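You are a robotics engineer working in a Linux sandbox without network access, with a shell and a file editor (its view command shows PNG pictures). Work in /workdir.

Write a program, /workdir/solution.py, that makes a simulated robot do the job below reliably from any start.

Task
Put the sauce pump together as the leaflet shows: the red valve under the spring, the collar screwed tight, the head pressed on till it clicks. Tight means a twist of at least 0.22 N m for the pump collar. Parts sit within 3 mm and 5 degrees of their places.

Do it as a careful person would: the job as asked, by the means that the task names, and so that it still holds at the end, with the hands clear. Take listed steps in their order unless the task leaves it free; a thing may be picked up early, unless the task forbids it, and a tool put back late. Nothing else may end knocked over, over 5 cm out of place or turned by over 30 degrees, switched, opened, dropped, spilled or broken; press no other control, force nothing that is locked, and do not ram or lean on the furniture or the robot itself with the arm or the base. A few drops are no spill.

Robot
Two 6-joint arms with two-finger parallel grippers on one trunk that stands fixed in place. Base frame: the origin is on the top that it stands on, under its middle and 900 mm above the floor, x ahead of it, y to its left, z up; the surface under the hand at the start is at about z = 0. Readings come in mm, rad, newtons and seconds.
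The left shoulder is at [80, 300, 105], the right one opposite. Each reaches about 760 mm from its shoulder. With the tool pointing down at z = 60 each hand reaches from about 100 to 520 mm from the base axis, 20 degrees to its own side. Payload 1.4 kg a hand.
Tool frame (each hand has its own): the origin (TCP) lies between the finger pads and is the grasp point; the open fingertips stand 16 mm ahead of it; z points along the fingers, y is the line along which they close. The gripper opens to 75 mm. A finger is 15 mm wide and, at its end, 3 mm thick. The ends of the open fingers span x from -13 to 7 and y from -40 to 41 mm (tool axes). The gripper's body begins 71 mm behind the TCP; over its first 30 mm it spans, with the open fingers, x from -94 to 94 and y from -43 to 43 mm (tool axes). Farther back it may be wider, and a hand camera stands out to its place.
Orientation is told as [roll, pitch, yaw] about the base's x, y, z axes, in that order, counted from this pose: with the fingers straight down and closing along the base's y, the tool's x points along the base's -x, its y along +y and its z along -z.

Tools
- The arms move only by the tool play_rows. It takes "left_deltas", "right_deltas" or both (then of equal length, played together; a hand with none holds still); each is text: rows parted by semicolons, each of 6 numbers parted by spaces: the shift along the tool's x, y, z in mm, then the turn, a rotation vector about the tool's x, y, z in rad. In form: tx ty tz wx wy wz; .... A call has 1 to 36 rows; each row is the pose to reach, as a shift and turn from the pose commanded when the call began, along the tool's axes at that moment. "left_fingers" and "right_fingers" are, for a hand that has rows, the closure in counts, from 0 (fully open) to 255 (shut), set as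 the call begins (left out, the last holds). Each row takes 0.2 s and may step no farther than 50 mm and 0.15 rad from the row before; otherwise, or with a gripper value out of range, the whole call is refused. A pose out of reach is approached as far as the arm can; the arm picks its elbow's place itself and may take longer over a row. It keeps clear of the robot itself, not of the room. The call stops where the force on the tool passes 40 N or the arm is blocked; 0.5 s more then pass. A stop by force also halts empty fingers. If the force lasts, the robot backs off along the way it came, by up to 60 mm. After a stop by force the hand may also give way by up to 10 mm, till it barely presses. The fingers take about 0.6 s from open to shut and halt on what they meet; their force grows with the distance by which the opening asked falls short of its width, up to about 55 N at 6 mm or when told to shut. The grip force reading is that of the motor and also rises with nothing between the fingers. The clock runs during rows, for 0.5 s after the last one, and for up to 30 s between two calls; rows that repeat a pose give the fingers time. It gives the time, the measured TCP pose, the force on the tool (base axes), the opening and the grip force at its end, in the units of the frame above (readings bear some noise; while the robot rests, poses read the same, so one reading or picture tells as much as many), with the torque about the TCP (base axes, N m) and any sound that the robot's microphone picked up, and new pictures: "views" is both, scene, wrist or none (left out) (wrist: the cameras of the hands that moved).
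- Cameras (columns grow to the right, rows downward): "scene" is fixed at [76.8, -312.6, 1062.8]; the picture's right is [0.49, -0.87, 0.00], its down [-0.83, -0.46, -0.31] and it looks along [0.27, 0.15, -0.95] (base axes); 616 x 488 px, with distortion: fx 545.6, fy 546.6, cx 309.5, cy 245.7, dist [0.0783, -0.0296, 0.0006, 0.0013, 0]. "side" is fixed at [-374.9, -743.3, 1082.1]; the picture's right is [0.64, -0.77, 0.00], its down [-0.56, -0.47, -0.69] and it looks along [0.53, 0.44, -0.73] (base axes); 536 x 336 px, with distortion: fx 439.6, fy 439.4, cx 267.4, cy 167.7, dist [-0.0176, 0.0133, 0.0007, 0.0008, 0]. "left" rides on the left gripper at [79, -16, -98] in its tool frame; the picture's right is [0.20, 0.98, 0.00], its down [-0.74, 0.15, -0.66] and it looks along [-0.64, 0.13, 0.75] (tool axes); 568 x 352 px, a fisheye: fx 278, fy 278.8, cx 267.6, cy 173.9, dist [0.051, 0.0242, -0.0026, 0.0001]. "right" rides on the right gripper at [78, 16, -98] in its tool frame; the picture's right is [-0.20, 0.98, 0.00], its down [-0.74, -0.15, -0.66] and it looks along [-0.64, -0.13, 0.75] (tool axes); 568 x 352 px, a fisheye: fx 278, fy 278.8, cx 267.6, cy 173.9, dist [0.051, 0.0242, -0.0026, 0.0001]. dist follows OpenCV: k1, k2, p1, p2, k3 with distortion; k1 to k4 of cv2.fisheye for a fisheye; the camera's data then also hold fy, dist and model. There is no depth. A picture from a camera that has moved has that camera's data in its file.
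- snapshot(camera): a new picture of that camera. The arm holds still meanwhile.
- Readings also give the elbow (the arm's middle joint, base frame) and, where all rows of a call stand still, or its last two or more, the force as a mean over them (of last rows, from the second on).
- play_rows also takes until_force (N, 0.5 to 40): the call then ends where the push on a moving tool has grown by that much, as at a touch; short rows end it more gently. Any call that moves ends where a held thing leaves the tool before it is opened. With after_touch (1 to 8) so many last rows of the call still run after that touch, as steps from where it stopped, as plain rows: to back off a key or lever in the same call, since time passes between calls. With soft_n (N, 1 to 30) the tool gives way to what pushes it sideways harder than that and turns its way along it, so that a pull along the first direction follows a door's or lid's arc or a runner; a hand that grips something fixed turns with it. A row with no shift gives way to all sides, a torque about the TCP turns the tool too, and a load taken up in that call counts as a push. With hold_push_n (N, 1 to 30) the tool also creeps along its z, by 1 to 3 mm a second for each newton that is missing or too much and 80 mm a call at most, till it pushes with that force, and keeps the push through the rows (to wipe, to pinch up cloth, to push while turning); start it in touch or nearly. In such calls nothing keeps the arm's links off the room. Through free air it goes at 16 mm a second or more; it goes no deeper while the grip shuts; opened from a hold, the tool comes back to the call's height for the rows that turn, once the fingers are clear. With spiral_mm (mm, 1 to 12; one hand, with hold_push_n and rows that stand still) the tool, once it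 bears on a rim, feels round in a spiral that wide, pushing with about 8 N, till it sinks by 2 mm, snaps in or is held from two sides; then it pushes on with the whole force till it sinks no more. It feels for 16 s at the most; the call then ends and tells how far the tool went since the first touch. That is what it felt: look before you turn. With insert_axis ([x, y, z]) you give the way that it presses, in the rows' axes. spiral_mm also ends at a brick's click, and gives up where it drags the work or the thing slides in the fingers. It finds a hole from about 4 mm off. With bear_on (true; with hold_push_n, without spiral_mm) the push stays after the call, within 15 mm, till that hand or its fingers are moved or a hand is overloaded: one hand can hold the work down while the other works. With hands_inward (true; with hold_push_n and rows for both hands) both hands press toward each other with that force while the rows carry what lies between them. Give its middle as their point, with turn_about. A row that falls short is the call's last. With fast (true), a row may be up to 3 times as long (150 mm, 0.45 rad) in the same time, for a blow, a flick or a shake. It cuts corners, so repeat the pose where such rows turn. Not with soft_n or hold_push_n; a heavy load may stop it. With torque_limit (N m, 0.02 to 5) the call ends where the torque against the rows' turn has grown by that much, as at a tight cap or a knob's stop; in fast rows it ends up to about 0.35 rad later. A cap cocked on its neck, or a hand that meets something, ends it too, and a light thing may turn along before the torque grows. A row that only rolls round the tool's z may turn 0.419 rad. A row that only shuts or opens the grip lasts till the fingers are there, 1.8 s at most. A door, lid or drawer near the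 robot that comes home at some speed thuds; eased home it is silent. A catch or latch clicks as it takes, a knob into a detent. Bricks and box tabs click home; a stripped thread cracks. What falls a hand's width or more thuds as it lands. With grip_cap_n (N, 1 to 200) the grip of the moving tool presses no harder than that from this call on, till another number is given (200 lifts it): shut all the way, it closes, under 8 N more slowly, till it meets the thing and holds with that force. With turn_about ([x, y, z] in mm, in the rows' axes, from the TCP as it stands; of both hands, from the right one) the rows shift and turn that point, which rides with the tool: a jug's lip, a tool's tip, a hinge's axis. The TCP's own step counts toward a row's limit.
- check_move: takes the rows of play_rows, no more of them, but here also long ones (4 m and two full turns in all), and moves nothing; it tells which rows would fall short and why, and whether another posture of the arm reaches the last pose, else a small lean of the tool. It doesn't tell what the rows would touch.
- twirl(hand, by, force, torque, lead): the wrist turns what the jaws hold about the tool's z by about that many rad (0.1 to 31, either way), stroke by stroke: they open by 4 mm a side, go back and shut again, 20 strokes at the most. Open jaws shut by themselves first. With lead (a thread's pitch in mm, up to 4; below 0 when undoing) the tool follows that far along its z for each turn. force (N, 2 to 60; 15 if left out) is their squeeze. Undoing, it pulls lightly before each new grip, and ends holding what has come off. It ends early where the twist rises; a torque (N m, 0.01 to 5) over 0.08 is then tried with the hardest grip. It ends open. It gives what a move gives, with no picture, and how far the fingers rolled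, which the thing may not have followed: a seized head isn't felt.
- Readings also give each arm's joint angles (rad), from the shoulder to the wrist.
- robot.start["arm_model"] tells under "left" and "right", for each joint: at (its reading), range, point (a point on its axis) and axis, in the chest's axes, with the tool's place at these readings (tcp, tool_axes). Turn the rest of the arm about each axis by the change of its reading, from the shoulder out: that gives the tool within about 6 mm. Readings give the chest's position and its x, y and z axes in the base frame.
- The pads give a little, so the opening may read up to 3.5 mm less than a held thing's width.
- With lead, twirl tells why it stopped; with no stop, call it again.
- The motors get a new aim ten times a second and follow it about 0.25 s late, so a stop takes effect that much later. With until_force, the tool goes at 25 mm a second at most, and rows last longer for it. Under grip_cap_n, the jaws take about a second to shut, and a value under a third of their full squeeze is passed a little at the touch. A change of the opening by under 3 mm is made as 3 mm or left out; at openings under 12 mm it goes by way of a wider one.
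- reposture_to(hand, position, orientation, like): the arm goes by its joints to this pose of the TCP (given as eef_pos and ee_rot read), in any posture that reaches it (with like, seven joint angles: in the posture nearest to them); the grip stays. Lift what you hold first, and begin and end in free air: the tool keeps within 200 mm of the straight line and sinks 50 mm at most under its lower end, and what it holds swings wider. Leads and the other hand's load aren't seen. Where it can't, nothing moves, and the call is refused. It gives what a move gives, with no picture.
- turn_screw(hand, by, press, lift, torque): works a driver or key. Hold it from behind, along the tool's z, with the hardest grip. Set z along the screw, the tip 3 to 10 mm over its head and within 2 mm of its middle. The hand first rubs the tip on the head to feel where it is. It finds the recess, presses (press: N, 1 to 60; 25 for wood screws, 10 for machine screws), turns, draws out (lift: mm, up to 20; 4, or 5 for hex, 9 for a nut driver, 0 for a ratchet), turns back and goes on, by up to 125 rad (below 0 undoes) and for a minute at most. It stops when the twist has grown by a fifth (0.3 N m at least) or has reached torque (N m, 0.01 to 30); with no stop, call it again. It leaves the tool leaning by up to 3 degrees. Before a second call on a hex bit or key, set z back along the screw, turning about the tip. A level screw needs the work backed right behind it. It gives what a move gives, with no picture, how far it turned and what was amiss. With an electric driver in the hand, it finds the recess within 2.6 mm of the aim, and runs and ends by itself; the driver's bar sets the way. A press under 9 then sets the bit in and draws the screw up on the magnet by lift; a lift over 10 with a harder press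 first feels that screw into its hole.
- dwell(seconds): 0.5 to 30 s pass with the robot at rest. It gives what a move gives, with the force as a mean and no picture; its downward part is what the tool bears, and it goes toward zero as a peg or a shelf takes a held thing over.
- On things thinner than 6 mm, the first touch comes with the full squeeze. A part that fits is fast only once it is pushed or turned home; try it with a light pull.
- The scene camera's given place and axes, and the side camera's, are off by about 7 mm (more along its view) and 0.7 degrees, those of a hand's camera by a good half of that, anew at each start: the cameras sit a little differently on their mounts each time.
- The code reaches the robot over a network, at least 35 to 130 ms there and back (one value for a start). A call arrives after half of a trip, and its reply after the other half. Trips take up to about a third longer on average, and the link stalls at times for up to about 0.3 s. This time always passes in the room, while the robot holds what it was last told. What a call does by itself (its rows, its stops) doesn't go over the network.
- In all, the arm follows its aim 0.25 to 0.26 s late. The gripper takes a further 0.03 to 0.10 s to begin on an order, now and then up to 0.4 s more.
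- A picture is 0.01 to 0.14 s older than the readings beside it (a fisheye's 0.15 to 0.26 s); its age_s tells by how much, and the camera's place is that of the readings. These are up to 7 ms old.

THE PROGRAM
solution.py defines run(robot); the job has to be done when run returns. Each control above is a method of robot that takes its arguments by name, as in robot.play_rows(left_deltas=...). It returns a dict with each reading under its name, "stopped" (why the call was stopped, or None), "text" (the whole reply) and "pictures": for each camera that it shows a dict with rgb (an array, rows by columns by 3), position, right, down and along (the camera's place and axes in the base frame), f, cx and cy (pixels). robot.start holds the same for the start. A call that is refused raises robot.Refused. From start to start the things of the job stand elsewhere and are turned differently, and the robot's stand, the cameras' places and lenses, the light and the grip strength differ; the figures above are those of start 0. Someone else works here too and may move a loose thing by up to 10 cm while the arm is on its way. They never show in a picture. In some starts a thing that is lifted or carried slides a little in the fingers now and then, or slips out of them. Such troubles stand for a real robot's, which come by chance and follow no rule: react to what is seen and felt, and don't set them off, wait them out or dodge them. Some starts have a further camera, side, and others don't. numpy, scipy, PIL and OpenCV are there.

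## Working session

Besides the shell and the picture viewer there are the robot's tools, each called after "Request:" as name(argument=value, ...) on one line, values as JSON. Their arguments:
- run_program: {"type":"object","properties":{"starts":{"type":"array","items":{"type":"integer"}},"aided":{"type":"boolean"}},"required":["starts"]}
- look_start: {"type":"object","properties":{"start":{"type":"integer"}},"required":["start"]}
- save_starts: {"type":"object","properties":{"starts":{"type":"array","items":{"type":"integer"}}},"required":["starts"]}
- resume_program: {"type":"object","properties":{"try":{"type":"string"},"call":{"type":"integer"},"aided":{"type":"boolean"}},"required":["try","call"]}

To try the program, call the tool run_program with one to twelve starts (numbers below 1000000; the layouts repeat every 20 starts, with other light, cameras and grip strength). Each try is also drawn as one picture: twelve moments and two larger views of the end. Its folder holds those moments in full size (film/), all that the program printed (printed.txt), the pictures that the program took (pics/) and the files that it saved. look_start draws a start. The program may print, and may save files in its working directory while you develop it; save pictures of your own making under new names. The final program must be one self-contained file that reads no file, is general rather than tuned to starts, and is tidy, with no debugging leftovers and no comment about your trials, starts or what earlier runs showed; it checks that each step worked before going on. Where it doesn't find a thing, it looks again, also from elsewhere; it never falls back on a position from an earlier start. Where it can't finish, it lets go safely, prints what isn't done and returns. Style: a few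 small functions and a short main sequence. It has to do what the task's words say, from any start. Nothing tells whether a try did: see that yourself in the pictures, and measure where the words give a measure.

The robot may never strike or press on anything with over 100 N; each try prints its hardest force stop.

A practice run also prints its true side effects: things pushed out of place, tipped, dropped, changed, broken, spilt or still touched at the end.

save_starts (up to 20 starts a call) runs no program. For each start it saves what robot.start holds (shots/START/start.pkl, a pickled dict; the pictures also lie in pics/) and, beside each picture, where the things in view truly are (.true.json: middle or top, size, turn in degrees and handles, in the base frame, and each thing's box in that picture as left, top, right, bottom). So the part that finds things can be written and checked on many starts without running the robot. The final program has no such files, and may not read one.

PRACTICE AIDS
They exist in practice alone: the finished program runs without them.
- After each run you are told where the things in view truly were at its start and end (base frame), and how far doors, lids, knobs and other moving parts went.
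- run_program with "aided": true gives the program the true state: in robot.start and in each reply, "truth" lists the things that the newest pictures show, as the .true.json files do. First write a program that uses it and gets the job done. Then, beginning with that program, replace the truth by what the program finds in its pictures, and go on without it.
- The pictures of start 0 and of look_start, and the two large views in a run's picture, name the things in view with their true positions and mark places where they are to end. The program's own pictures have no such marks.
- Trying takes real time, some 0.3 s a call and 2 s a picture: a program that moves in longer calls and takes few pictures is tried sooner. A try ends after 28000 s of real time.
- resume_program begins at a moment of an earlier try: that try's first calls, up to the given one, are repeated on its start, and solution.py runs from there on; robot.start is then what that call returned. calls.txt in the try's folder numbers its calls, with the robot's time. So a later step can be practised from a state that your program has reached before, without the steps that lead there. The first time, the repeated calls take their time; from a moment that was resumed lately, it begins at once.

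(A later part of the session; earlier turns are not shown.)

```bash
cd /workdir && cat src/c_see.py src/d_calib.py
```

```text
# ---------------------------------------------------------------- seeing

ANY = (-9, -8, 8, 9)
COLOURS = {  # for warmth, pinkness and brightness: where the likeness begins, is full, is still full, and ends
    "blue": ((-9, -8, -0.35, 0), ANY, ANY),
    "cream": ((0, 0.15, 0.44, 0.56), (-0.36, -0.24, -0.06, 0.03), (-0.9, -0.4, 8, 9)),
    "pale": ((-0.35, -0.1, 0.42, 0.56), (-0.36, -0.24, 0.06, 0.15), (-0.9, -0.4, 8, 9)),
    "white": ((-0.25, -0.03, 0.15, 0.33), (-0.2, -0.09, 0.02, 0.12), (-0.5, -0.05, 8, 9)),
    "red": (ANY, (0.2, 0.55, 8, 9), ANY),
    "yellow": (ANY, (-9, -8, -0.45, -0.22), ANY),
    "brown": ((0.03, 0.25, 8, 9), (-0.05, 0.06, 0.35, 0.55), (-9, -8, 0.1, 0.5)),
    "black": ((-0.42, -0.15, 0.17, 0.42), (-0.22, -0.09, 0.07, 0.17), (-9, -8, -0.25, 0.2)),
    "coil": ((-9, -8, 0.35, 0.7), (-0.3, -0.15, 0.08, 0.2), ANY),
    "hole": (ANY, ANY, (-9, -8, -2.5, 0.8)),
    "steel": (ANY, ANY, ANY)}
STEPS = {"coil": 0.6, "hole": 0.12}  # these are told by a fall of their likeness across the edge


def ramp(value, low, high):
    return np.clip((value - low) / (high - low), 0, 1)


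def blur(image, width):
    return cv2.GaussianBlur(image.astype(np.float32), (0, 0), width)


def likeness(view, colour):
    """For each pixel, from 0 to 1, how well it could be a surface of that colour; a coil is told by its glitter."""
    if colour not in view.maps:
        balanced = blur(view.picture["rgb"] * view.balance, 2.5 if colour == "coil" else 0.7)
        red, green, blue = np.moveaxis(np.log((balanced + 8) / 128), -1, 0)
        shares = [np.interp(measure, knots, (0, 1, 1, 0))
                  for measure, knots in zip((red - blue, red + blue - 2 * green, green), COLOURS[colour])]
        if colour == "coil":
            grey = blur(np.sqrt(view.picture["rgb"].mean(2) / 255), 0.5)
            closed, opened = (cv2.morphologyEx(grey, kind, np.ones((7, 7))) for kind in (cv2.MORPH_CLOSE, cv2.MORPH_OPEN))
            glitter = blur(closed - opened, 1)
            shares.append(ramp(glitter + cv2.morphologyEx(glitter, cv2.MORPH_OPEN, np.ones((6, 6))), 0.04, 0.26))
        view.maps[colour] = np.prod(shares, axis=0).astype(np.float32)
    return view.maps[colour]


def shown(view, points, covers):
    """Whether the points lie in the picture with none of the covers before them."""
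    pixels, (rows, columns, _) = view.project(points), view.picture["rgb"].shape
    inside = (pixels > 3).all(-1) & (pixels < [columns - 4, rows - 4]).all(-1)
    for cover in covers + hands(view):
        inside[inside] = ~cover.hides(place(view.pose), points[inside])
    return inside


@dataclass
class Edges:
    """Points of a thing's outline in one picture: their places in the thing's frame, their pixels and outward normals,
    the length of outline that each stands for, and from 0 to 1 how much the picture looks like that edge at OFFSETS."""
    local: np.ndarray
    pixels: np.ndarray
    normals: np.ndarray
    lengths: np.ndarray
    signs: np.ndarray

    def moves(self, view, pose, camera=None):
        """By how many pixels each point moves outwards when the thing takes this pose."""
        return ((view.project(apply(pose, self.local), camera) - self.pixels) * self.normals).sum(-1)


def edge_signs(view, colour, pixels, normals, offsets):
    lines, beside = pixels[:, None] + offsets[:, None] * normals[:, None], normals[:, None, ::-1] * [1, -1]
    inside, outside = (sample(likeness(view, colour), lines + k * normals[:, None]) for k in (-2, 2))
    gate = ramp(inside - outside, 0, STEPS[colour]) if colour in STEPS else inside * (1 - 0.6 * outside)
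    image = likeness(view, colour) if colour == "coil" else view.linear
    profiles = sum(sample(image, lines + k * beside) for k in (-1, 0, 1)).reshape(*inside.shape, -1) / 3
    change = norm(np.gradient(profiles, 0.5, axis=1), axis=-1) / (norm(profiles, axis=-1) + 0.3)
    crest = cv2.dilate(np.nan_to_num(change), np.ones((1, 7)))
    return np.nan_to_num(gate * (change / (crest + 1e-6)) ** 2 * crest / (crest + 0.025))


def find_edges(view, thing, covers, offsets):
    found = [(np.zeros((0, 3)), np.zeros((0, 2)), np.zeros((0, 2)), np.zeros(0), np.zeros((0, len(offsets))))]
    for colour, local, outwards, along in thing.outline(place(view.pose)):
        points, outwards, along = apply(thing.pose, local), outwards @ thing.pose[:3, :3].T, along @ thing.pose[:3, :3].T
        kept = shown(view, points, covers) & shown(view, points + 1.5 * unit(outwards), covers)
        if kept.any():
            pixels, normals = pixels_across(view, points[kept], outwards[kept], unit(along[kept]))
            lengths = norm(view.project((points + along)[kept]) - pixels, axis=1)
            found.append((local[kept], pixels, normals, lengths, edge_signs(view, colour, pixels, normals, offsets)))
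    return Edges(*map(np.concatenate, zip(*found)))


def fit(views, thing, freedoms, covers, scales=(1, 0.3), slack=0.6):
    """The pose near the thing's own in which its outline best lies on edges in the pictures, and what share of it does.

    Each freedom is a row of shift and turn, in the thing's frame, by about which the pose may be off;
    the pictures may disagree by about slack mm."""
    random, best = np.random.default_rng(0), np.zeros(len(freedoms))
    for scale in scales:
        if not views:
            return thing.pose, 0.0
        poses = thing.pose @ from_row((best + 0.01 * np.eye(len(best) + 1, len(best), -1)) @ freedoms)
        nearest = min(norm(place(view.pose) - place(poses[0])) / view.picture["f"] for view in views)
        spread = max(norm(to_row(from_row(freedoms))[:, :3], axis=1).max(), 40 * abs(freedoms[:, 3:]).max())
        count = int(np.clip(5 * scale * spread / nearest, 10, 160))
        edges = [find_edges(view, thing.at(poses[0]), covers, np.arange(-count, count + 1) / 2) for view in views]
        slopes = 200 * np.hstack([edge.moves(view, poses[1:]) for edge, view in zip(edges, views)]).astype(np.float32)
        lengths, signs = np.hstack([edge.lengths for edge in edges]), np.vstack([edge.signs for edge in edges])
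        if lengths.sum() < 20:
            return poses[0], 0.0
        steps, middles = np.zeros((1, len(best))), np.arange(len(signs)) * signs.shape[1] + count + 0.5
        for noise in scale * 0.55 ** np.arange(7):
            width = max(0.25 * noise * np.median(norm(slopes, axis=0)), slack / nearest)
            soft = cv2.GaussianBlur(cv2.dilate(signs, np.ones((1, 2 * int(width) + 1))), (0, 1), width + 0.3)
            tries = steps[random.integers(len(steps), size=500)] + noise * random.normal(size=(500, len(best)))
            tries = np.vstack([steps, tries])
            totals = soft.take((middles + np.clip(tries.astype(np.float32) @ slopes, -count, count)).astype(int)) @ lengths
            order = np.argsort(1.5 * ((best + tries) ** 2).sum(1) - totals)[:15]
            steps = tries[order]
        best = best + steps[0]
    return thing.pose @ from_row(best @ freedoms), totals[order[0]] / (lengths.sum() + 30)


def freedoms(shifts, turns, pivot=0 * Z, axes=np.eye(3)):
    """Shifts along three axes and turns about them in degrees, with the turns about the pivot; all in a thing's frame."""
    turned = np.array(turns)[:, None] * DEG * axes
    rows = np.block([[np.array(shifts)[:, None] * axes, 0 * axes], [np.cross(pivot, turned), turned]])
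    return rows[rows.any(1)]


def glimpse(view, thing, point, covers, reach=3.0, sway=0.0):
    """The pose of a thing as this one picture shows it, and how well it fits; it may sway about a point of its own."""
    ray = unit(place(thing.pose @ shift(point)) - place(view.pose))
    across = unit(np.cross(Z, ray))
    axes = np.array([across, np.cross(ray, across), ray]) @ thing.pose[:3, :3]
    square = thing.name in ("crock", "lid")
    loose = np.vstack([freedoms((reach, reach, 1 + square), (0, 0, sway), point, axes), freedoms(0 * Z, 1.5 * square * Z, point)])
    return fit([view], thing, loose, covers, (1, 0.4, 0.15), 0.2)


def cross_sights(views, points):
    """The place that each view shows at its point. Up and down in the pictures count little, as ends show less exactly than sides."""
    rays = unit(np.array(points) - [place(view.pose) for view in views])
    across = unit(np.cross(Z, rays))
    rows = np.vstack([across, 0.12 * np.cross(rays, across), 0.04 * rays])
    return np.linalg.lstsq(rows, (rows * np.tile(points, (3, 1))).sum(1), rcond=None)[0]


def find_board(scene):
    points = np.transpose(grid(np.arange(50, 650, 5), np.arange(-650, 650, 5), [BOARD_TOP]))
    blue = np.nan_to_num(sample(likeness(scene, "blue"), scene.project(points))).reshape(120, -1)
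    middle = points[cv2.blur(blue, (124, 52), borderType=cv2.BORDER_CONSTANT).argmax()]
    board = Thing("board", BOARD, shift(middle * [1, 1, 0]))
    pose, score = fit([scene], board, freedoms((25, 25, 15), (0, 0, 3)), [])
    if score < 0.15:
        raise Trouble("the board is not in sight")
    return board.at(shift(-pose[2, 3] * Z) @ pose)


def resting(part, pose, board):
    """The pose, raised or lowered until the part just lies on the board or the top."""
    points = apply(pose, np.vstack([solid.skin for solid in part.solids]))
    floor = BOARD_TOP * (board.distance(points * [1, 1, 0] + 6 * Z) < 0)
    return shift((floor - points[:, 2]).max() * Z) @ pose


def likely_places(views, part, board, covers):
    """Where over the board and beside it the pictures agree on the part's colour, the best first."""
    body, step = part.solids[0], 4
    size = np.ptp(body.corners, axis=0)
    flat = apply(board.pose, np.transpose(grid(np.arange(-220, 210, step), np.arange(-400, 400, step), [0])))
    votes = []
    for height in np.linspace(size.min() / 2, BOARD_TOP + body.centre[2], 3):
        points = flat + height * Z
        seen = np.array([shown(view, points, covers) / norm(points - place(view.pose), axis=1) for view in views])
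        likes = np.nan_to_num([sample(likeness(view, body.colour), view.project(points)) for view in views])
        share = ((seen * likes).sum(0) / (seen.sum(0) + 0.002)).reshape(-1, 200)
        votes.append(blur(share ** 2, size[0] / 5 / step) - 0.7 * blur(share ** 2, size[0] / step))
    votes = np.max(votes, axis=0)
    peaks = ((votes == cv2.dilate(votes, np.ones((int(size[0] / step) | 1,) * 2))) & (votes > 0.02)).ravel()
    for cover in covers:
        peaks[peaks] = cover.distance(flat[peaks] + (BOARD_TOP + 7) * Z) > 4
    order = np.argsort(-votes.ravel()[peaks])
    return flat[peaks][order], votes.ravel()[peaks][order]


def best_views(views, point, covers, count):
    seeing = [view for view in views if shown(view, point[None], covers)[0]]
    return sorted(seeing, key=lambda view: norm(place(view.pose) - point) / view.picture["f"])[:count]


def ways_to_lie(part, point, board):
    """Poses in which a part may rest about here: upright, tipped over the board's rim, or on its side."""
    around = np.arange(12) * 30 * DEG
    spins = turn(Z, around[:3] if part.name in ("crock", "lid") else around if part.name == "head" else around[:1])
    turns, size = [spins], np.ptp(part.solids[0].corners, axis=0)
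    rim, ahead, left = board.distance(point + np.array([0 * X, X, Y]) + 6 * Z)
    if size[0] < 60 and size[2] < 30 and -8 < rim < size[0] / 2:
        turns.append(turn(unit(np.array([rim - left, ahead - rim, 0])), 24 * DEG) @ spins)
    if part.turns == 24:
        turns.append(turn(Z, around[:6] if part.reversible else around) @ turn(Y, (72 if size[2] > 60 else 90) * DEG))
    return [resting(part, shift(point) @ turned @ shift(-part.solids[0].centre), board) for turned in np.vstack(turns)]


def refit(views, part, pose, board, covers, reach=4.0):
    """Fits a part's pose to the nearest pictures; it is taken to lie flat unless it fits much better aslant."""
    views, covers = best_views(views, place(pose @ shift(part.middle)), covers, 8), covers + [board]
    pose, score = fit(views, part.at(pose), freedoms([reach] * 3, (8, 8, 8 * (part.turns < 24)), part.middle), covers)
    level = turn(unit(np.cross(Z, pose[:3, 2])) @ pose[:3, :3], -wrap(tilt(pose), 90 * DEG))
    flat = resting(part, pose @ shift(part.middle) @ level @ shift(-part.middle), board)
    spin = 5 * (part.turns < 24 or abs(flat[2, 2]) < 0.5)
    flat, flat_score = fit(views, part.at(flat), freedoms((reach / 2, reach / 2, 1), spin * Z, part.middle, flat[:3, :3]), covers)
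    return (flat, flat_score) if flat_score > 0.88 * score else (pose, 0.88 * score)


def find(views, part, board, covers):
    """Poses that the part may be in, each with how well it fits, the best first."""
    size = np.ptp(part.solids[0].corners, axis=0)
    places, votes = likely_places(views, part, board, covers)
    loose, found = freedoms(np.clip(size / 4, 4, 25), (10, 10, 15 * (part.turns < 24)), part.middle), []
    for point, vote in zip(places[:8], votes):
        if vote < 0.25 * votes[0] or any(score > 0.47 for _, score in found):
            break
        near = best_views(views, point + (BOARD_TOP + part.middle[2]) * Z, covers, 5)
        rough = [fit(near, part.at(pose), loose, covers + [board], (1, 0.4)) for pose in ways_to_lie(part, point, board)]
        fine = [refit(views, part, pose, board, covers, size.max() / 20 + 2) for pose, _ in best_first(rough)[:2]]
        found.append(best_first(fine)[0])
    return best_first(found)


def find_near(views, part, poses, covers):
    """The best fit of a part near any of these poses."""
    loose = freedoms((2, 2, 4), (4, 4, 10 * (part.turns < 24)), part.middle)
    return best_first([fit(best_views(views, place(pose @ shift(part.length * Z)), covers, 6), part.at(pose), loose, covers)
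                       for pose in poses])[0]


def best_first(fits):
    return sorted(fits, key=lambda result: -result[1])


def label_shares(views, crock, covers):
    """For each of the crock's four sides, how much of a dark label's border the pictures show there; NaN if they cannot."""
    around = unit(np.transpose(grid([0], np.linspace(-1, 1, 12), np.linspace(-1, 1, 12))))
    border, shares = around / abs(around).max(1, keepdims=True), []
    for side in crock.pose @ turn(Z, np.arange(4) * 90 * DEG):
        inner, outer = (apply(side, [57, 0, 53] + border * size) for size in ([0, 30, 18], [0, 44, 32]))
        steps = [np.zeros(0)]
        for view in (view for view in views if unit(place(view.pose) - place(side @ shift(53 * Z))) @ side[:3, 0] > 0.3):
            inside, outside = (sample(blur(view.picture["rgb"][..., 1], 0.7), view.project(points)) for points in (inner, outer))
            steps.append(ramp(outside / (inside + 1), 1.15, 1.5)[shown(view, inner, covers) & shown(view, outer, covers)])
        shares.append(np.hstack(steps).mean() if len(np.hstack(steps)) > 70 else np.nan)
    return np.array(shares)
# ---------------------------------------------------------------- calibration

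# Looks over the top for the left arm, mirrored for the right: x, y, z, then heading, lean and roll in degrees.
LOOKS = [(250, 280, 230, 0, 35, 0), (370, 330, 200, -35, 30, 0), (380, 120, 250, -10, 40, 25),
         (260, 60, 170, -60, 15, 0), (330, -60, 190, -30, 35, -25), (270, 170, 220, 10, 50, 0),
         (340, 180, 160, -55, 25, 30), (300, 40, 240, -10, 35, -30)]
# Straight edges of a finger in the tool's frame, y counted from its inner face: start, end, outward direction.
FINGER_EDGES = np.array([[(5.94, 2.6, 14.53), (6.57, 6.93, -12.85), Y], [(6.57, 6.93, -12.85), (7.23, 16.75, -38), Y],
                         [(5.94, 0, 14.53), (5.94, 2.6, 14.53), Z], [(-6.11, 0, 14.53), (-18.63, 0, 0.53), -Y],
                         [(-18.63, 0, 0.53), (-57.09, 2.13, -45), -Y]])
ARM_SPREAD = np.array([0.01, 0.012, 0.012, 0.04, 0.04, 0.04, 2.5, 2.5, 3.5, 0.004, 0.004, 0.004, 0.003, 2, 2, 1.2])
SCENE_SPREAD = np.array([7, 7, 15, 0.01, 0.01, 0.01])
STRAY_SPREAD = np.array([0.05, 0.1, 0.1, 0.1, 0.1, 0.1]) * DEG
BOARD_SPREAD = np.array([30, 30, 0.01, 1e-5, 1e-5, 0.05])


def finger_edge_errors(arm, views):
    """Finds the open fingers in an arm's pictures; returns their pixel errors as a function of the mount's error."""
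    grey = np.quantile([view.picture["rgb"].mean(2) for view in views], 0.7, axis=0)
    image = cv2.GaussianBlur(np.minimum(grey / 255, 0.7) ** 2.2, (0, 0), 0.7).astype(np.float32)
    edges = [(start + share * (end - start) + views[0].hands[arm.name][1] / 2 * Y, outwards, unit(end - start))
             for start, end, outwards in FINGER_EDGES for share in np.linspace(0.15, 0.85, 2 + int(norm(end - start) / 4))]
    points, outwards, along = np.moveaxis(np.concatenate([edges, np.array(edges) * [1, -1, 1]]), 1, 0)
    mount_error = np.zeros(6)
    for spread in (12, 8, 5, 3, 2, 1.5):
        pixels, normals = pixels_across(views[0], points, outwards, along, arm.drawn_mount @ from_row(mount_error))
        offsets = np.arange(-2.5 * spread - 1, 2.5 * spread + 1.1, 0.5)
        profiles = sample(image, pixels[:, None] + offsets[:, None] * normals[:, None])
        found, strength = strongest_step(np.gradient(profiles, axis=1), offsets, spread)
        weights = np.minimum(strength / 0.01, 1) * 3 / spread

        def errors(error, pixels=pixels, normals=normals, found=found, weights=weights):
            moved = views[0].project(points, arm.drawn_mount @ from_row(error)) - pixels
            return weights * ((moved * normals).sum(1) - found)

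        mount_error = ARM_SPREAD[6:12] * robust_step(lambda x: errors(x * ARM_SPREAD[6:12]), mount_error / ARM_SPREAD[6:12])
    return errors


def rim_errors(view, board, spread):
    """Finds the board's rim within about spread mm; returns its pixel errors as a function of board's and camera's pose."""
    reach = max(1.5, spread * view.picture["f"] / norm(place(board.pose) - place(view.pose)))
    offsets = np.arange(-2 * reach - 2, 2 * reach + 2.1, 0.5)
    edges = find_edges(view, board, [], offsets)
    found, strength = strongest_step(edges.signs, offsets, reach)
    return lambda pose, camera: ramp(strength, 0.1, 0.5) / reach * (edges.moves(view, pose, camera) - found)


def match_features(views):
    """Indices of two views and the two rays, for each feature that both of them show."""
    sift, features, matches = cv2.SIFT_create(contrastThreshold=0.015), [], []
    for view in views:
        brightest = np.max([other.picture["rgb"].mean(2) for other in views if other.camera == view.camera], axis=0)
        beside_fingers = cv2.erode((brightest > 110).astype(np.uint8), np.ones((11, 11)))
        grey = cv2.cvtColor(view.picture["rgb"], cv2.COLOR_RGB2GRAY)
        spots, codes = sift.detectAndCompute(grey, None if view.camera == "scene" else beside_fingers)
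        features.append((view.rays(cv2.KeyPoint_convert(spots) - 0.25), np.sqrt(codes / codes.sum(1, keepdims=True))))
    for i, j in itertools.combinations(range(len(views)), 2):
        distance = 1 - features[i][1] @ features[j][1].T
        partner, nearest = distance.argmin(1), np.partition(distance, 1, axis=1)
        clear = (nearest[:, 0] < 0.6 * nearest[:, 1]) & (distance.argmin(0)[partner] == np.arange(len(partner)))
        matches += [(i, j, features[i][0][k], features[j][0][partner[k]]) for k in np.nonzero(clear)[0]]
    return [np.array(column) for column in zip(*matches)]


def ray_errors(cameras, matches):
    """For each matched feature: by how many pixels its two rays miss each other."""
    first, second, u, v = matches
    u, v = np.einsum("nab,nb->na", cameras[first, :3, :3], u), np.einsum("nab,nb->na", cameras[second, :3, :3], v)
    base = place(cameras[second]) - place(cameras[first])
    a, b = np.cross(base, u), np.cross(base, v)
    return 278 * (a * v).sum(1) / np.sqrt((a * a).sum(1) + (b * b).sum(1))


def calibrate(rig, views, board):
    """Finds the errors of arms and cameras that make all pictures agree; corrects the views and the board."""
    spreads = [ARM_SPREAD, ARM_SPREAD, SCENE_SPREAD, BOARD_SPREAD, np.tile(STRAY_SPREAD, len(views))]
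    fingers = [finger_edge_errors(arm, [view for view in views if view.camera == name]) for name, arm in rig.arms.items()]
    matches, first_board = match_features(views), board.pose
    joints = {name: np.array([view.joints[name] for view in views]) for name in rig.arms}
    drawn = np.array([camera_pose(view.picture) for view in views])

    def state(scaled):
        *arms, scene, moved, stray = np.split(scaled * np.concatenate(spreads), np.cumsum([len(s) for s in spreads[:-1]]))
        models = {name: ArmModel(arm.side, arm.drawn_mount, error) for (name, arm), error in zip(rig.arms.items(), arms)}
        poses = {name: model.tool(joints[name] + stray.reshape(-1, 6)) @ model.mount for name, model in models.items()}
        poses["scene"] = drawn @ from_row(scene)
        cameras = np.array([poses[view.camera][k] for k, view in enumerate(views)])
        return models, scene, cameras, first_board @ from_row(moved)

    def residuals(scaled):
        models, _, cameras, board_pose = state(scaled)
        mounts = [errors(model.error[6:12]) for errors, model in zip(fingers, models.values())]
        edges = [errors(board_pose, camera) for errors, camera in zip(rims, cameras)]
        return np.concatenate([ray_errors(cameras, matches) / tolerance, *mounts, *edges])

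    scaled = np.zeros(sum(map(len, spreads)))
    for tolerance, edge_spread in ((30, 0), (12, 0), (5, 0), (2.5, 0), (2, 8), (2, 4), (1.5, 2), (1.5, 1)):
        rims = [rim_errors(view, board, edge_spread) for view in views if edge_spread]
        scaled = robust_step(residuals, scaled)
        models, rig.scene_error, cameras, board.pose = state(scaled)
        for view, camera in zip(views, cameras):
            view.pose = camera
            view.hands = {name: (model.tool(view.joints[name]), view.hands[name][1]) for name, model in models.items()}
    for name, arm in rig.arms.items():
        arm.model = models[name]


def balance_colours(rig, views, board):
    """Sets each camera's gains so that the board looks the same to all."""
    points = apply(board.pose, np.transpose(grid(np.arange(-120, 121, 8), np.arange(-300, 301, 8), [BOARD_TOP])))
    for camera, gains in rig.balance.items():
        colours = np.vstack([sample(blur(view.picture["rgb"], 1), view.project(points[shown(view, points, [])]))
                             for view in views if view.camera == camera])
        gains[:] = BOARD_COLOUR / np.median(colours[colours[:, 2] > 1.15 * colours[:, 0] + 3], axis=0)
    for view in views:
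        view.maps.clear()
```

```bash
cd /workdir && cat src/e_plan.py src/f_job.py
```

```text
# ---------------------------------------------------------------- planning

TIGHT = 0.42  # the twist that is given to the collar, in N m
BACK_OFF, LIFT, SPARE = 55.0, 35.0, 18.0  # the way in along the fingers, the way up, and the opening beyond a part's width
HOVER = 5.0  # how high over a rim a part is lined up with it
SPINS = turn(Z, np.arange(0, 360, 15) * DEG)


@dataclass
class Grasps:
    """Ways to hold a part, as arrays over heading and kind: the tool in the part's frame, the width held, and merit."""
    tools: np.ndarray
    widths: np.ndarray
    merits: np.ndarray


@cache
def grasps_of(part):
    """Across the part's axis at each of its grips and at any lean, and by its two ends."""
    kinds = [(height, width, lean, 0, rank) for rank, (height, width) in enumerate(part.grips) for lean in range(-145, 146, 10)]
    kinds += [(part.middle[2], part.length, 90, roll, 4) for roll in (-90, 90) if part.length < 50]
    height, width, lean, roll, rank = np.array(kinds, float).T
    tools = SPINS[:, None] @ tool_pose(height[:, None] * Z, 0, lean * DEG, roll * DEG) @ shift(-PINCH)
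    widths = np.tile(width, (len(SPINS), 1))
    unlike = len(SPINS) // part.turns
    gaps = clearance(hand(tools[:unlike].reshape(-1, 4, 4), widths[:unlike].reshape(-1, 1) + 3), [part.at(np.eye(4))], 1.0)
    return Grasps(tools, widths, np.where(np.resize(gaps, widths.shape) > 0.7, -rank, -np.inf))


def ease(arm, stations, wanted, obstacles):
    """How comfortably the arm takes all stations, each a pair of tool poses and openings; -inf where it cannot."""
    joints = [arm.model.solve(tools[wanted]) for tools, _ in stations]
    slack = np.min([room(q) for q in joints], axis=0)
    gaps = np.where(slack > 0.04, 10.0, 0)
    for q, (_, openings) in zip(joints, stations):
        open_ = gaps > 3
        if open_.any():
            movers = limbs(arm, q[open_], np.minimum(openings[wanted][open_, None], 75))
            gaps[open_] = np.minimum(gaps[open_], clearance(movers, obstacles, 10.0))
    scores = np.full(wanted.shape, -np.inf)
    scores[wanted] = np.where(gaps > 3, np.minimum(slack, 0.3) / 0.1 + gaps / 2, -np.inf)
    return scores


def ease_at_rest(arms, pose, grasps, obstacles):
    """For each arm and grasp: the ease of taking a part up from this pose, or of setting it down there."""
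    tools, opening = pose @ grasps.tools, grasps.widths + SPARE
    stations = [(tools, opening), (tools @ shift(-0.4 * BACK_OFF * Z), opening), (tools @ shift(-BACK_OFF * Z), opening + 75),
                (shift(LIFT * Z) @ tools, grasps.widths)]
    lean = np.pi - tilt(tools)
    wanted = np.isfinite(grasps.merits).any(0) & (lean < 50 * DEG + place(tools)[..., 2] / 150)
    return np.array([ease(arm, stations, wanted, obstacles) - abs(lean - 20 * DEG) / (30 * DEG) for arm in arms])


def lowest_hold(part, tools):
    """How far down on the pump the part can be carried, with the tool held like this in the part's frame."""
    fingertips = apply(tools, FINGER[:6])[..., 2].min(-1)
    return np.maximum(part.seat, (part.mouth if part.peg else part.seat) + 1.5 - fingertips)


def arrival(part):
    """The height on the pump to which a part is brought before it is looked at."""
    return part.mouth + 16 + part.gates[0].blocked / 2


def ease_at_pump(arms, part, crock, grasps, obstacles):
    """The same for putting it on the pump; it is better if the hand's camera sees what the part goes into."""
    height, lean = lowest_hold(part, grasps.tools), np.pi - tilt(grasps.tools)
    low, high = crock @ shift(height[..., None] * Z) @ grasps.tools, crock @ shift(arrival(part) * Z) @ grasps.tools
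    opening = grasps.widths + SPARE
    stations = [(low, opening), (high, grasps.widths), (low @ shift(-BACK_OFF * Z), opening)]
    wanted = np.isfinite(grasps.merits) & (height <= part.free) & (lean < 110 * DEG) & (abs(grasps.tools[..., 2, 1]) < 0.5)
    below = place(inv(grasps.tools @ arms[0].model.mount) @ shift(-12 * Z))
    unseen = ramp(abs(np.arctan2(below[..., 1], below[..., 2])), 28 * DEG, 36 * DEG)
    merits = -abs(lean - 20 * DEG) / (20 * DEG) - (grasps.tools[..., 2, 0] < 0) - 4 * unseen
    return np.array([ease(arm, stations, wanted, obstacles) + merits for arm in arms])


def spun(eases):
    """The eases for each of the SPINS that the part may be given."""
    return np.array([np.roll(eases, -k, -2) for k in range(len(SPINS))])


def same_poses(part, pose):
    return [pose] + part.reversible * [pose @ shift(2 * part.middle) @ turn(X, np.pi)]


@dataclass
class Carry:
    """One taking up and setting down: the part as it lies and as it is to lie, and the tool in its frame."""
    score: float
    arm: Arm
    start: np.ndarray
    end: np.ndarray
    tool: np.ndarray
    width: float


def best_carry(arms, grasps, starts, taking, ends, putting):
    """Taking and putting hold the eases at each of the starts and ends."""
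    scores = np.array(taking)[:, None] + putting + grasps.merits
    start, end, arm, *grasp = np.unravel_index(scores.argmax(), scores.shape)
    return Carry(scores.max(), arms[arm], starts[start], ends[end], grasps.tools[tuple(grasp)], grasps.widths[tuple(grasp)])


def stops_at(spot, arms, part, board, grasps, obstacles):
    """Ways to leave a part at a spot: upright, tipped so that it falls upright, or on its side.

    For each: its poses over all spins, the ease of putting it so, and of taking it up again."""
    def eases(way):
        pose = resting(part, shift(spot) @ way @ shift(-part.middle), board)
        fits = clearance([part.at(pose @ SPINS)], obstacles) > 1
        return pose @ SPINS, spun(ease_at_rest(arms, pose, grasps, obstacles)) + np.where(fits, 0, -np.inf)[:, None, None, None]

    poses, upright = eases(np.eye(4))
    stops = [(poses, upright + 6, upright)]
    for spin in SPINS[::3]:
        if part.length < 30:
            stops.append((*eases(spin @ turn(Y, 30 * DEG) @ inv(spin)), upright))
        if part.name != "lid":
            poses, lying = eases(spin @ turn(Y, -90 * DEG))
            stops.append((poses, lying - 2, lying))
    return stops


def free_spots(part, board, things):
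    """Places on the board with room all round for the part and a hand, the roomiest first."""
    spots = apply(board.pose, np.transpose(grid(np.arange(-80, 81, 20), np.arange(-250, 251, 25), [BOARD_TOP])))
    gaps = np.min([thing.distance(spots + 14 * Z) for thing in things if thing.name not in ("top", "board")], axis=0)
    gaps, chosen = np.minimum(gaps, 90) - norm(spots - place(part.pose), axis=1) / 20, []
    for spot in spots[np.argsort(-gaps)]:
        if all(norm(spot - other) > 90 for other in chosen):
            chosen.append(spot)
    return chosen[:3]


def axis_grasps(arms, crock, heights, opening, obstacles):
    """For each arm and lean: the tool poses all round the pump at the first height, and its ease at all heights."""
    for arm, lean in itertools.product(arms, (15, 22, 30)):
        tools = [crock @ tool_pose(height * Z, np.arange(72) * 5 * DEG, lean * DEG) @ shift(-PINCH) for height in heights]
        stations = [(poses, np.full(72, opening)) for poses in (*tools, tools[0] @ shift(-BACK_OFF * Z))]
        yield arm, tools[0], ease(arm, stations, np.ones(72, bool), obstacles)


def route(arm, goal, obstacles):
    """Joints to pass on a free way to the goal: straight, or raised at the shoulder, or by ever wider detours."""
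    def gaps(path):
        movers = limbs(arm, path, arm.opening())
        if arm.load:
            movers.append(arm.load.at(arm.model.tool(path) @ arm.hold))
        return clearance(movers, obstacles, 20.0)

    def free(a, b):
        path = arm.between(a, b, 12)
        from_ends = norm(place(arm.model.tool(path))[:, None] - place(arm.model.tool(ends)), axis=-1)
        return room(b) > 0.02 and (gaps(path) >= np.minimum((at_ends - 3 + 0.1 * from_ends).min(1), 14)).all()

    ends, random = np.array([arm.joints(), goal]), np.random.default_rng(0)
    at_ends, trees = gaps(ends), [[[ends[0]]], [[goal]]]
    if free(*ends):
        return [goal]
    for attempt in range(240):
        own, other = trees[attempt % 2], trees[1 - attempt % 2]
        way = own[random.integers(len(own)) * (attempt > 20)]
        stop = way[-1] - min(0.12 * (attempt // 2 + 1), 0.6) * np.eye(6)[1] if attempt < 10 else \
            way[-1] + random.normal([0, -0.2, 0, 0, 0, 0], 0.3)
        if free(way[-1], stop):
            own.append(way + [stop])
            for rest in sorted(other, key=lambda rest: norm(rest[-1] - stop))[:3]:
                if free(stop, rest[-1]):
                    return (own[-1] + rest[::-1])[::1 - 2 * (attempt % 2)][1:]
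    raise Trouble(f"the {arm.name} arm has no free way")


def lookouts(arm, target, distances, aside):
    """Joints from which the arm's camera sees a point just beyond its fingertips, or that far to their side; with the camera's places."""
    heading, lean, roll, distance = grid(np.arange(0, 360, 12) * DEG, np.arange(5, 70, 10) * DEG,
                                         np.arange(-100, 101, 50) * DEG, distances)
    eye = place(arm.model.mount)
    joints = arm.model.solve(tool_pose(target, heading, lean, roll) @ shift(-eye - distance[:, None] * unit(55 * Z + aside * Y - eye)))
    joints = joints[room(joints) > 0.08]
    return joints, place(arm.model.tool(joints) @ arm.model.mount)
# ---------------------------------------------------------------- the work top

def parked(arm):
    return solve_joints(arm.side, tool_pose([60, 560 * arm.side, 240], 90 * DEG * arm.side, 25 * DEG))


class Bench:
    """What is known of the work top and of the pump so far, and ways to learn more."""

    def __init__(self, robot):
        self.rig, self.parts = Rig(robot), pump_parts()
        self.arms, self.crock = list(self.rig.arms.values()), self.parts["crock"]
        self.board, self.views, self.fixtures, self.fitted = None, [], [], []

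    def covers(self, *without):
        return [part for part in self.parts.values() if part.pose is not None and part not in without]

    def things(self, *without):
        """All that the arms keep clear of; while a part is missing, it may stand anywhere."""
        missing = [part.length for part in self.parts.values() if part.pose is None]
        unknown = [Thing("unknown", [box((-230, 200), (-400, 400), (0, max(missing) + 18))], self.board.pose)] if missing else []
        known = [replace(part, berth=0.5) if part in self.fitted else part for part in self.covers(*without)]
        return self.fixtures + unknown + known

    def obstacles(self, arm):
        other = self.rig.other(arm)
        upper_arm = Thing("upper arm", UPPER_ARM_SOLIDS, other.model.links(other.joints())[0])
        return self.things(arm.load) + limbs(other, other.joints(), other.opening()) + [upper_arm]

    def travel(self, arm, joints, **options):
        arm.swing(*route(arm, joints, self.obstacles(arm)), **options)

    def park(self, *arms):
        for arm in arms:
            if abs(arm.joints() - parked(arm)).max() > 0.1:
                self.travel(arm, parked(arm), opening=75)

    def look(self, camera):
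        self.views.append(self.rig.look(camera))
        return self.views[-1]

    def take_post(self, arm, target, down, near, side=None):
        """Sets the arm's camera on the target, as nearly as may be that many degrees above it, that near, and on that side."""
        options = [lookouts(arm, target, near + np.array([0, 35, 80, 140]), aside) for aside in (0, -150, 150)]
        joints, eyes = map(np.concatenate, zip(*options))
        lines, obstacles = unit(eyes - target), self.obstacles(arm)
        costs = abs(np.arcsin(lines[:, 2]) / DEG - down) / 15 + norm(eyes - target, axis=1) / 70 + abs(joints[:, 5]) / 4
        costs[len(options[0][0]):] += 2
        if side is not None:
            costs += 2.5 * norm(unit(lines[:, :2]) - unit(side[:2]), axis=1)
        for cover in obstacles:
            costs += 5 * cover.hides(target, eyes) * (cover.distance(target[None]) > 6)
        joints = joints[np.argsort(costs)]
        for begin in range(0, len(joints), 60):
            clear = clearance(limbs(arm, joints[begin:begin + 60], 75), obstacles, 26.0) > 25
            if clear.any():
                self.travel(arm, joints[begin + clear.argmax()], opening=75)
                return True
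        return False

    def look_round(self, target, down=45, near=190):
        """Takes two near pictures of a place, from the left and from the right."""
        for side in (1, -1):
            arm = self.arms[int(target[1] + 170 * side < 0)]
            self.park(self.rig.other(arm))
            if self.take_post(arm, target, down, near, side * Y - 0.8 * X):
                self.look(arm.name)

    def calibrate(self):
        for arm in self.arms:
            heading = -arm.side * arm.joints()[0]
            raised = tool_pose(place(shift([60, 300 * arm.side, 240]) @ turn(Z, heading) @ shift(280 * X)), heading, 25 * DEG)
            arm.swing(solve_joints(arm.side, raised), parked(arm), opening=75)
        self.board = find_board(self.look("scene"))
        for arm in self.arms:
            looks = np.array(LOOKS) * [1, arm.side, 1, arm.side * DEG, DEG, arm.side * DEG]
            stops = solve_joints(arm.side, tool_pose(looks[:, :3], *looks[:, 3:].T))
            for joints in stops:
                arm.swing(joints)
                self.look(arm.name)
            arm.swing(stops[0], parked(arm))
        calibrate(self.rig, self.views, self.board)
        balance_colours(self.rig, self.views, self.board)
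        self.fixtures = fixtures(self.board)

    def scan(self, down=55):
        """Takes pictures of the whole board from above."""
        self.park(*self.arms)
        self.look("scene")
        spots = place(self.board.pose @ shift(np.outer([270, 90, -90, -270], Y)))
        for arm in self.arms:
            for spot in spots[::arm.side]:
                if arm.side * spot[1] > -200 and self.take_post(arm, spot, down, 290):
                    self.look(arm.name)
            self.park(arm)

    def locate(self, part, hints=()):
        """Finds a part in the pictures so far; while they leave doubt, looks nearer and from elsewhere."""
        part.pose = None
        for attempt, sure in enumerate((0.38, 0.32, 0.3, 0.27, 0.24)):
            found = find(self.views, part, self.board, self.covers())
            if len(hints):
                pose, score = find_near(self.views, part, hints, self.covers() + [self.board])
                found = best_first([(pose, 1.3 * score)] + [other for other in found if norm(place(other[0] - pose)) > 25])
            if found and found[0][1] > sure + 0.5 * max([score - 0.25 for _, score in found[1:]] + [0]):
                part.pose = found[0][0]
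                return
            if attempt == 2 or not found:
                self.scan(35 + 8 * attempt)
            for pose, _ in found[:1 + (attempt > 0)]:
                self.look_round(place(pose @ shift(part.middle)), 55 - 6 * attempt)
        raise Trouble(f"the {part.name} is nowhere to be seen")

    def find_label(self):
        """Turns the crock's frame so that its x points to the label."""
        for _ in range(4):
            shares = label_shares(self.views, self.crock, self.covers(self.crock))
            guesses = np.where(np.isnan(shares), 0.33, shares)
            if np.sort(guesses)[-1] > np.sort(guesses)[-2] + 0.15:
                self.crock.pose, self.rig.up = self.crock.pose @ turn(Z, guesses.argmax() * 90 * DEG), self.crock.pose[:3, 2]
                return
            for side in np.argsort(-guesses)[:2]:
                face = self.crock.pose @ turn(Z, side * 90 * DEG) @ shift([65, 0, 45])
                arm = self.arms[int(face[1, 3] + 400 * face[1, 0] < 0)]
                self.park(self.rig.other(arm))
                if self.take_post(arm, place(face), 35, 220, face[:3, 0]):
                    self.look(arm.name)
        raise Trouble("the crock's label is not to be seen")

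    def survey(self):
        self.calibrate()
        self.scan()
        self.parts["plunger"].pose = self.board.pose @ shift(PLUNGER_SOCKET)
        for name in ("crock", "lid", "barrel", "collar", "head", "first ring", "second ring", "valve", "spring"):
            self.locate(self.parts[name])
        self.find_label()

    def find_again(self, part):
        """Looks how a part has come to lie that was just set down."""
        self.views.clear()
        self.look_round(place(part.pose @ shift(part.middle)), 55)
        self.locate(part, [part.pose])

    def survey_again(self, handled):
        """Takes new pictures, and looks for the part that was handled last and for all that is no longer where it was."""
        hidden, hints = handled.name in SUNK and handled.pose is not None and self.on_pump(handled), []
        if not hidden:
            hints, handled.pose = [handled.pose] * (handled.pose is not None), None
        self.views.clear()
        self.scan()
        if self.fitted:
            self.find_pump()
        for part in self.covers(*self.fitted, handled, *[self.crock] * bool(self.fitted)):
            pose, score = refit(self.views, part, part.pose, self.board, self.covers(part))
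            part.pose = None if score < 0.15 else pose if score > 0.3 else part.pose
        if self.crock.pose is None:
            self.locate(self.crock)
            self.find_label()
        heights = np.arange(handled.mouth, handled.mouth - handled.length / 2 if handled.name in SUNK else handled.seat - 7, -8)
        for part in self.parts.values():
            if part.pose is None:
                self.locate(part, hints + list(self.crock.pose @ shift(heights[:, None] * Z)) if part is handled else [])

    def find_pump(self):
        """Follows the pump by its lid, in case that it was pushed."""
        lid = self.parts["lid"]
        self.look_round(place(lid.pose))
        near = best_views(self.views, place(lid.pose @ shift([30, 30, 12])), [], 6)
        pose, score = fit(near, lid, freedoms((8, 8, 1.5), 5 * Z), self.covers(lid))
        if score < 0.15:
            raise Trouble("the pump is not where it was")
        self.move_pump(pose @ inv(lid.pose))

    def on_pump(self, part):
        local = inv(self.crock.pose) @ part.pose
        return norm(local[:2, 3]) < 7 and abs(local[2, 2]) > 0.95 and part.seat - 15 < self.height(part) < part.mouth - 2.5

    def height(self, part):
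        """Of the part's lower end, counted from the crock's underside."""
        return min((inv(self.crock.pose) @ pose)[2, 3] for pose in same_poses(part, part.pose))

    def move_pump(self, move):
        for part in {self.crock, *self.fitted}:
            part.pose = move @ part.pose
```

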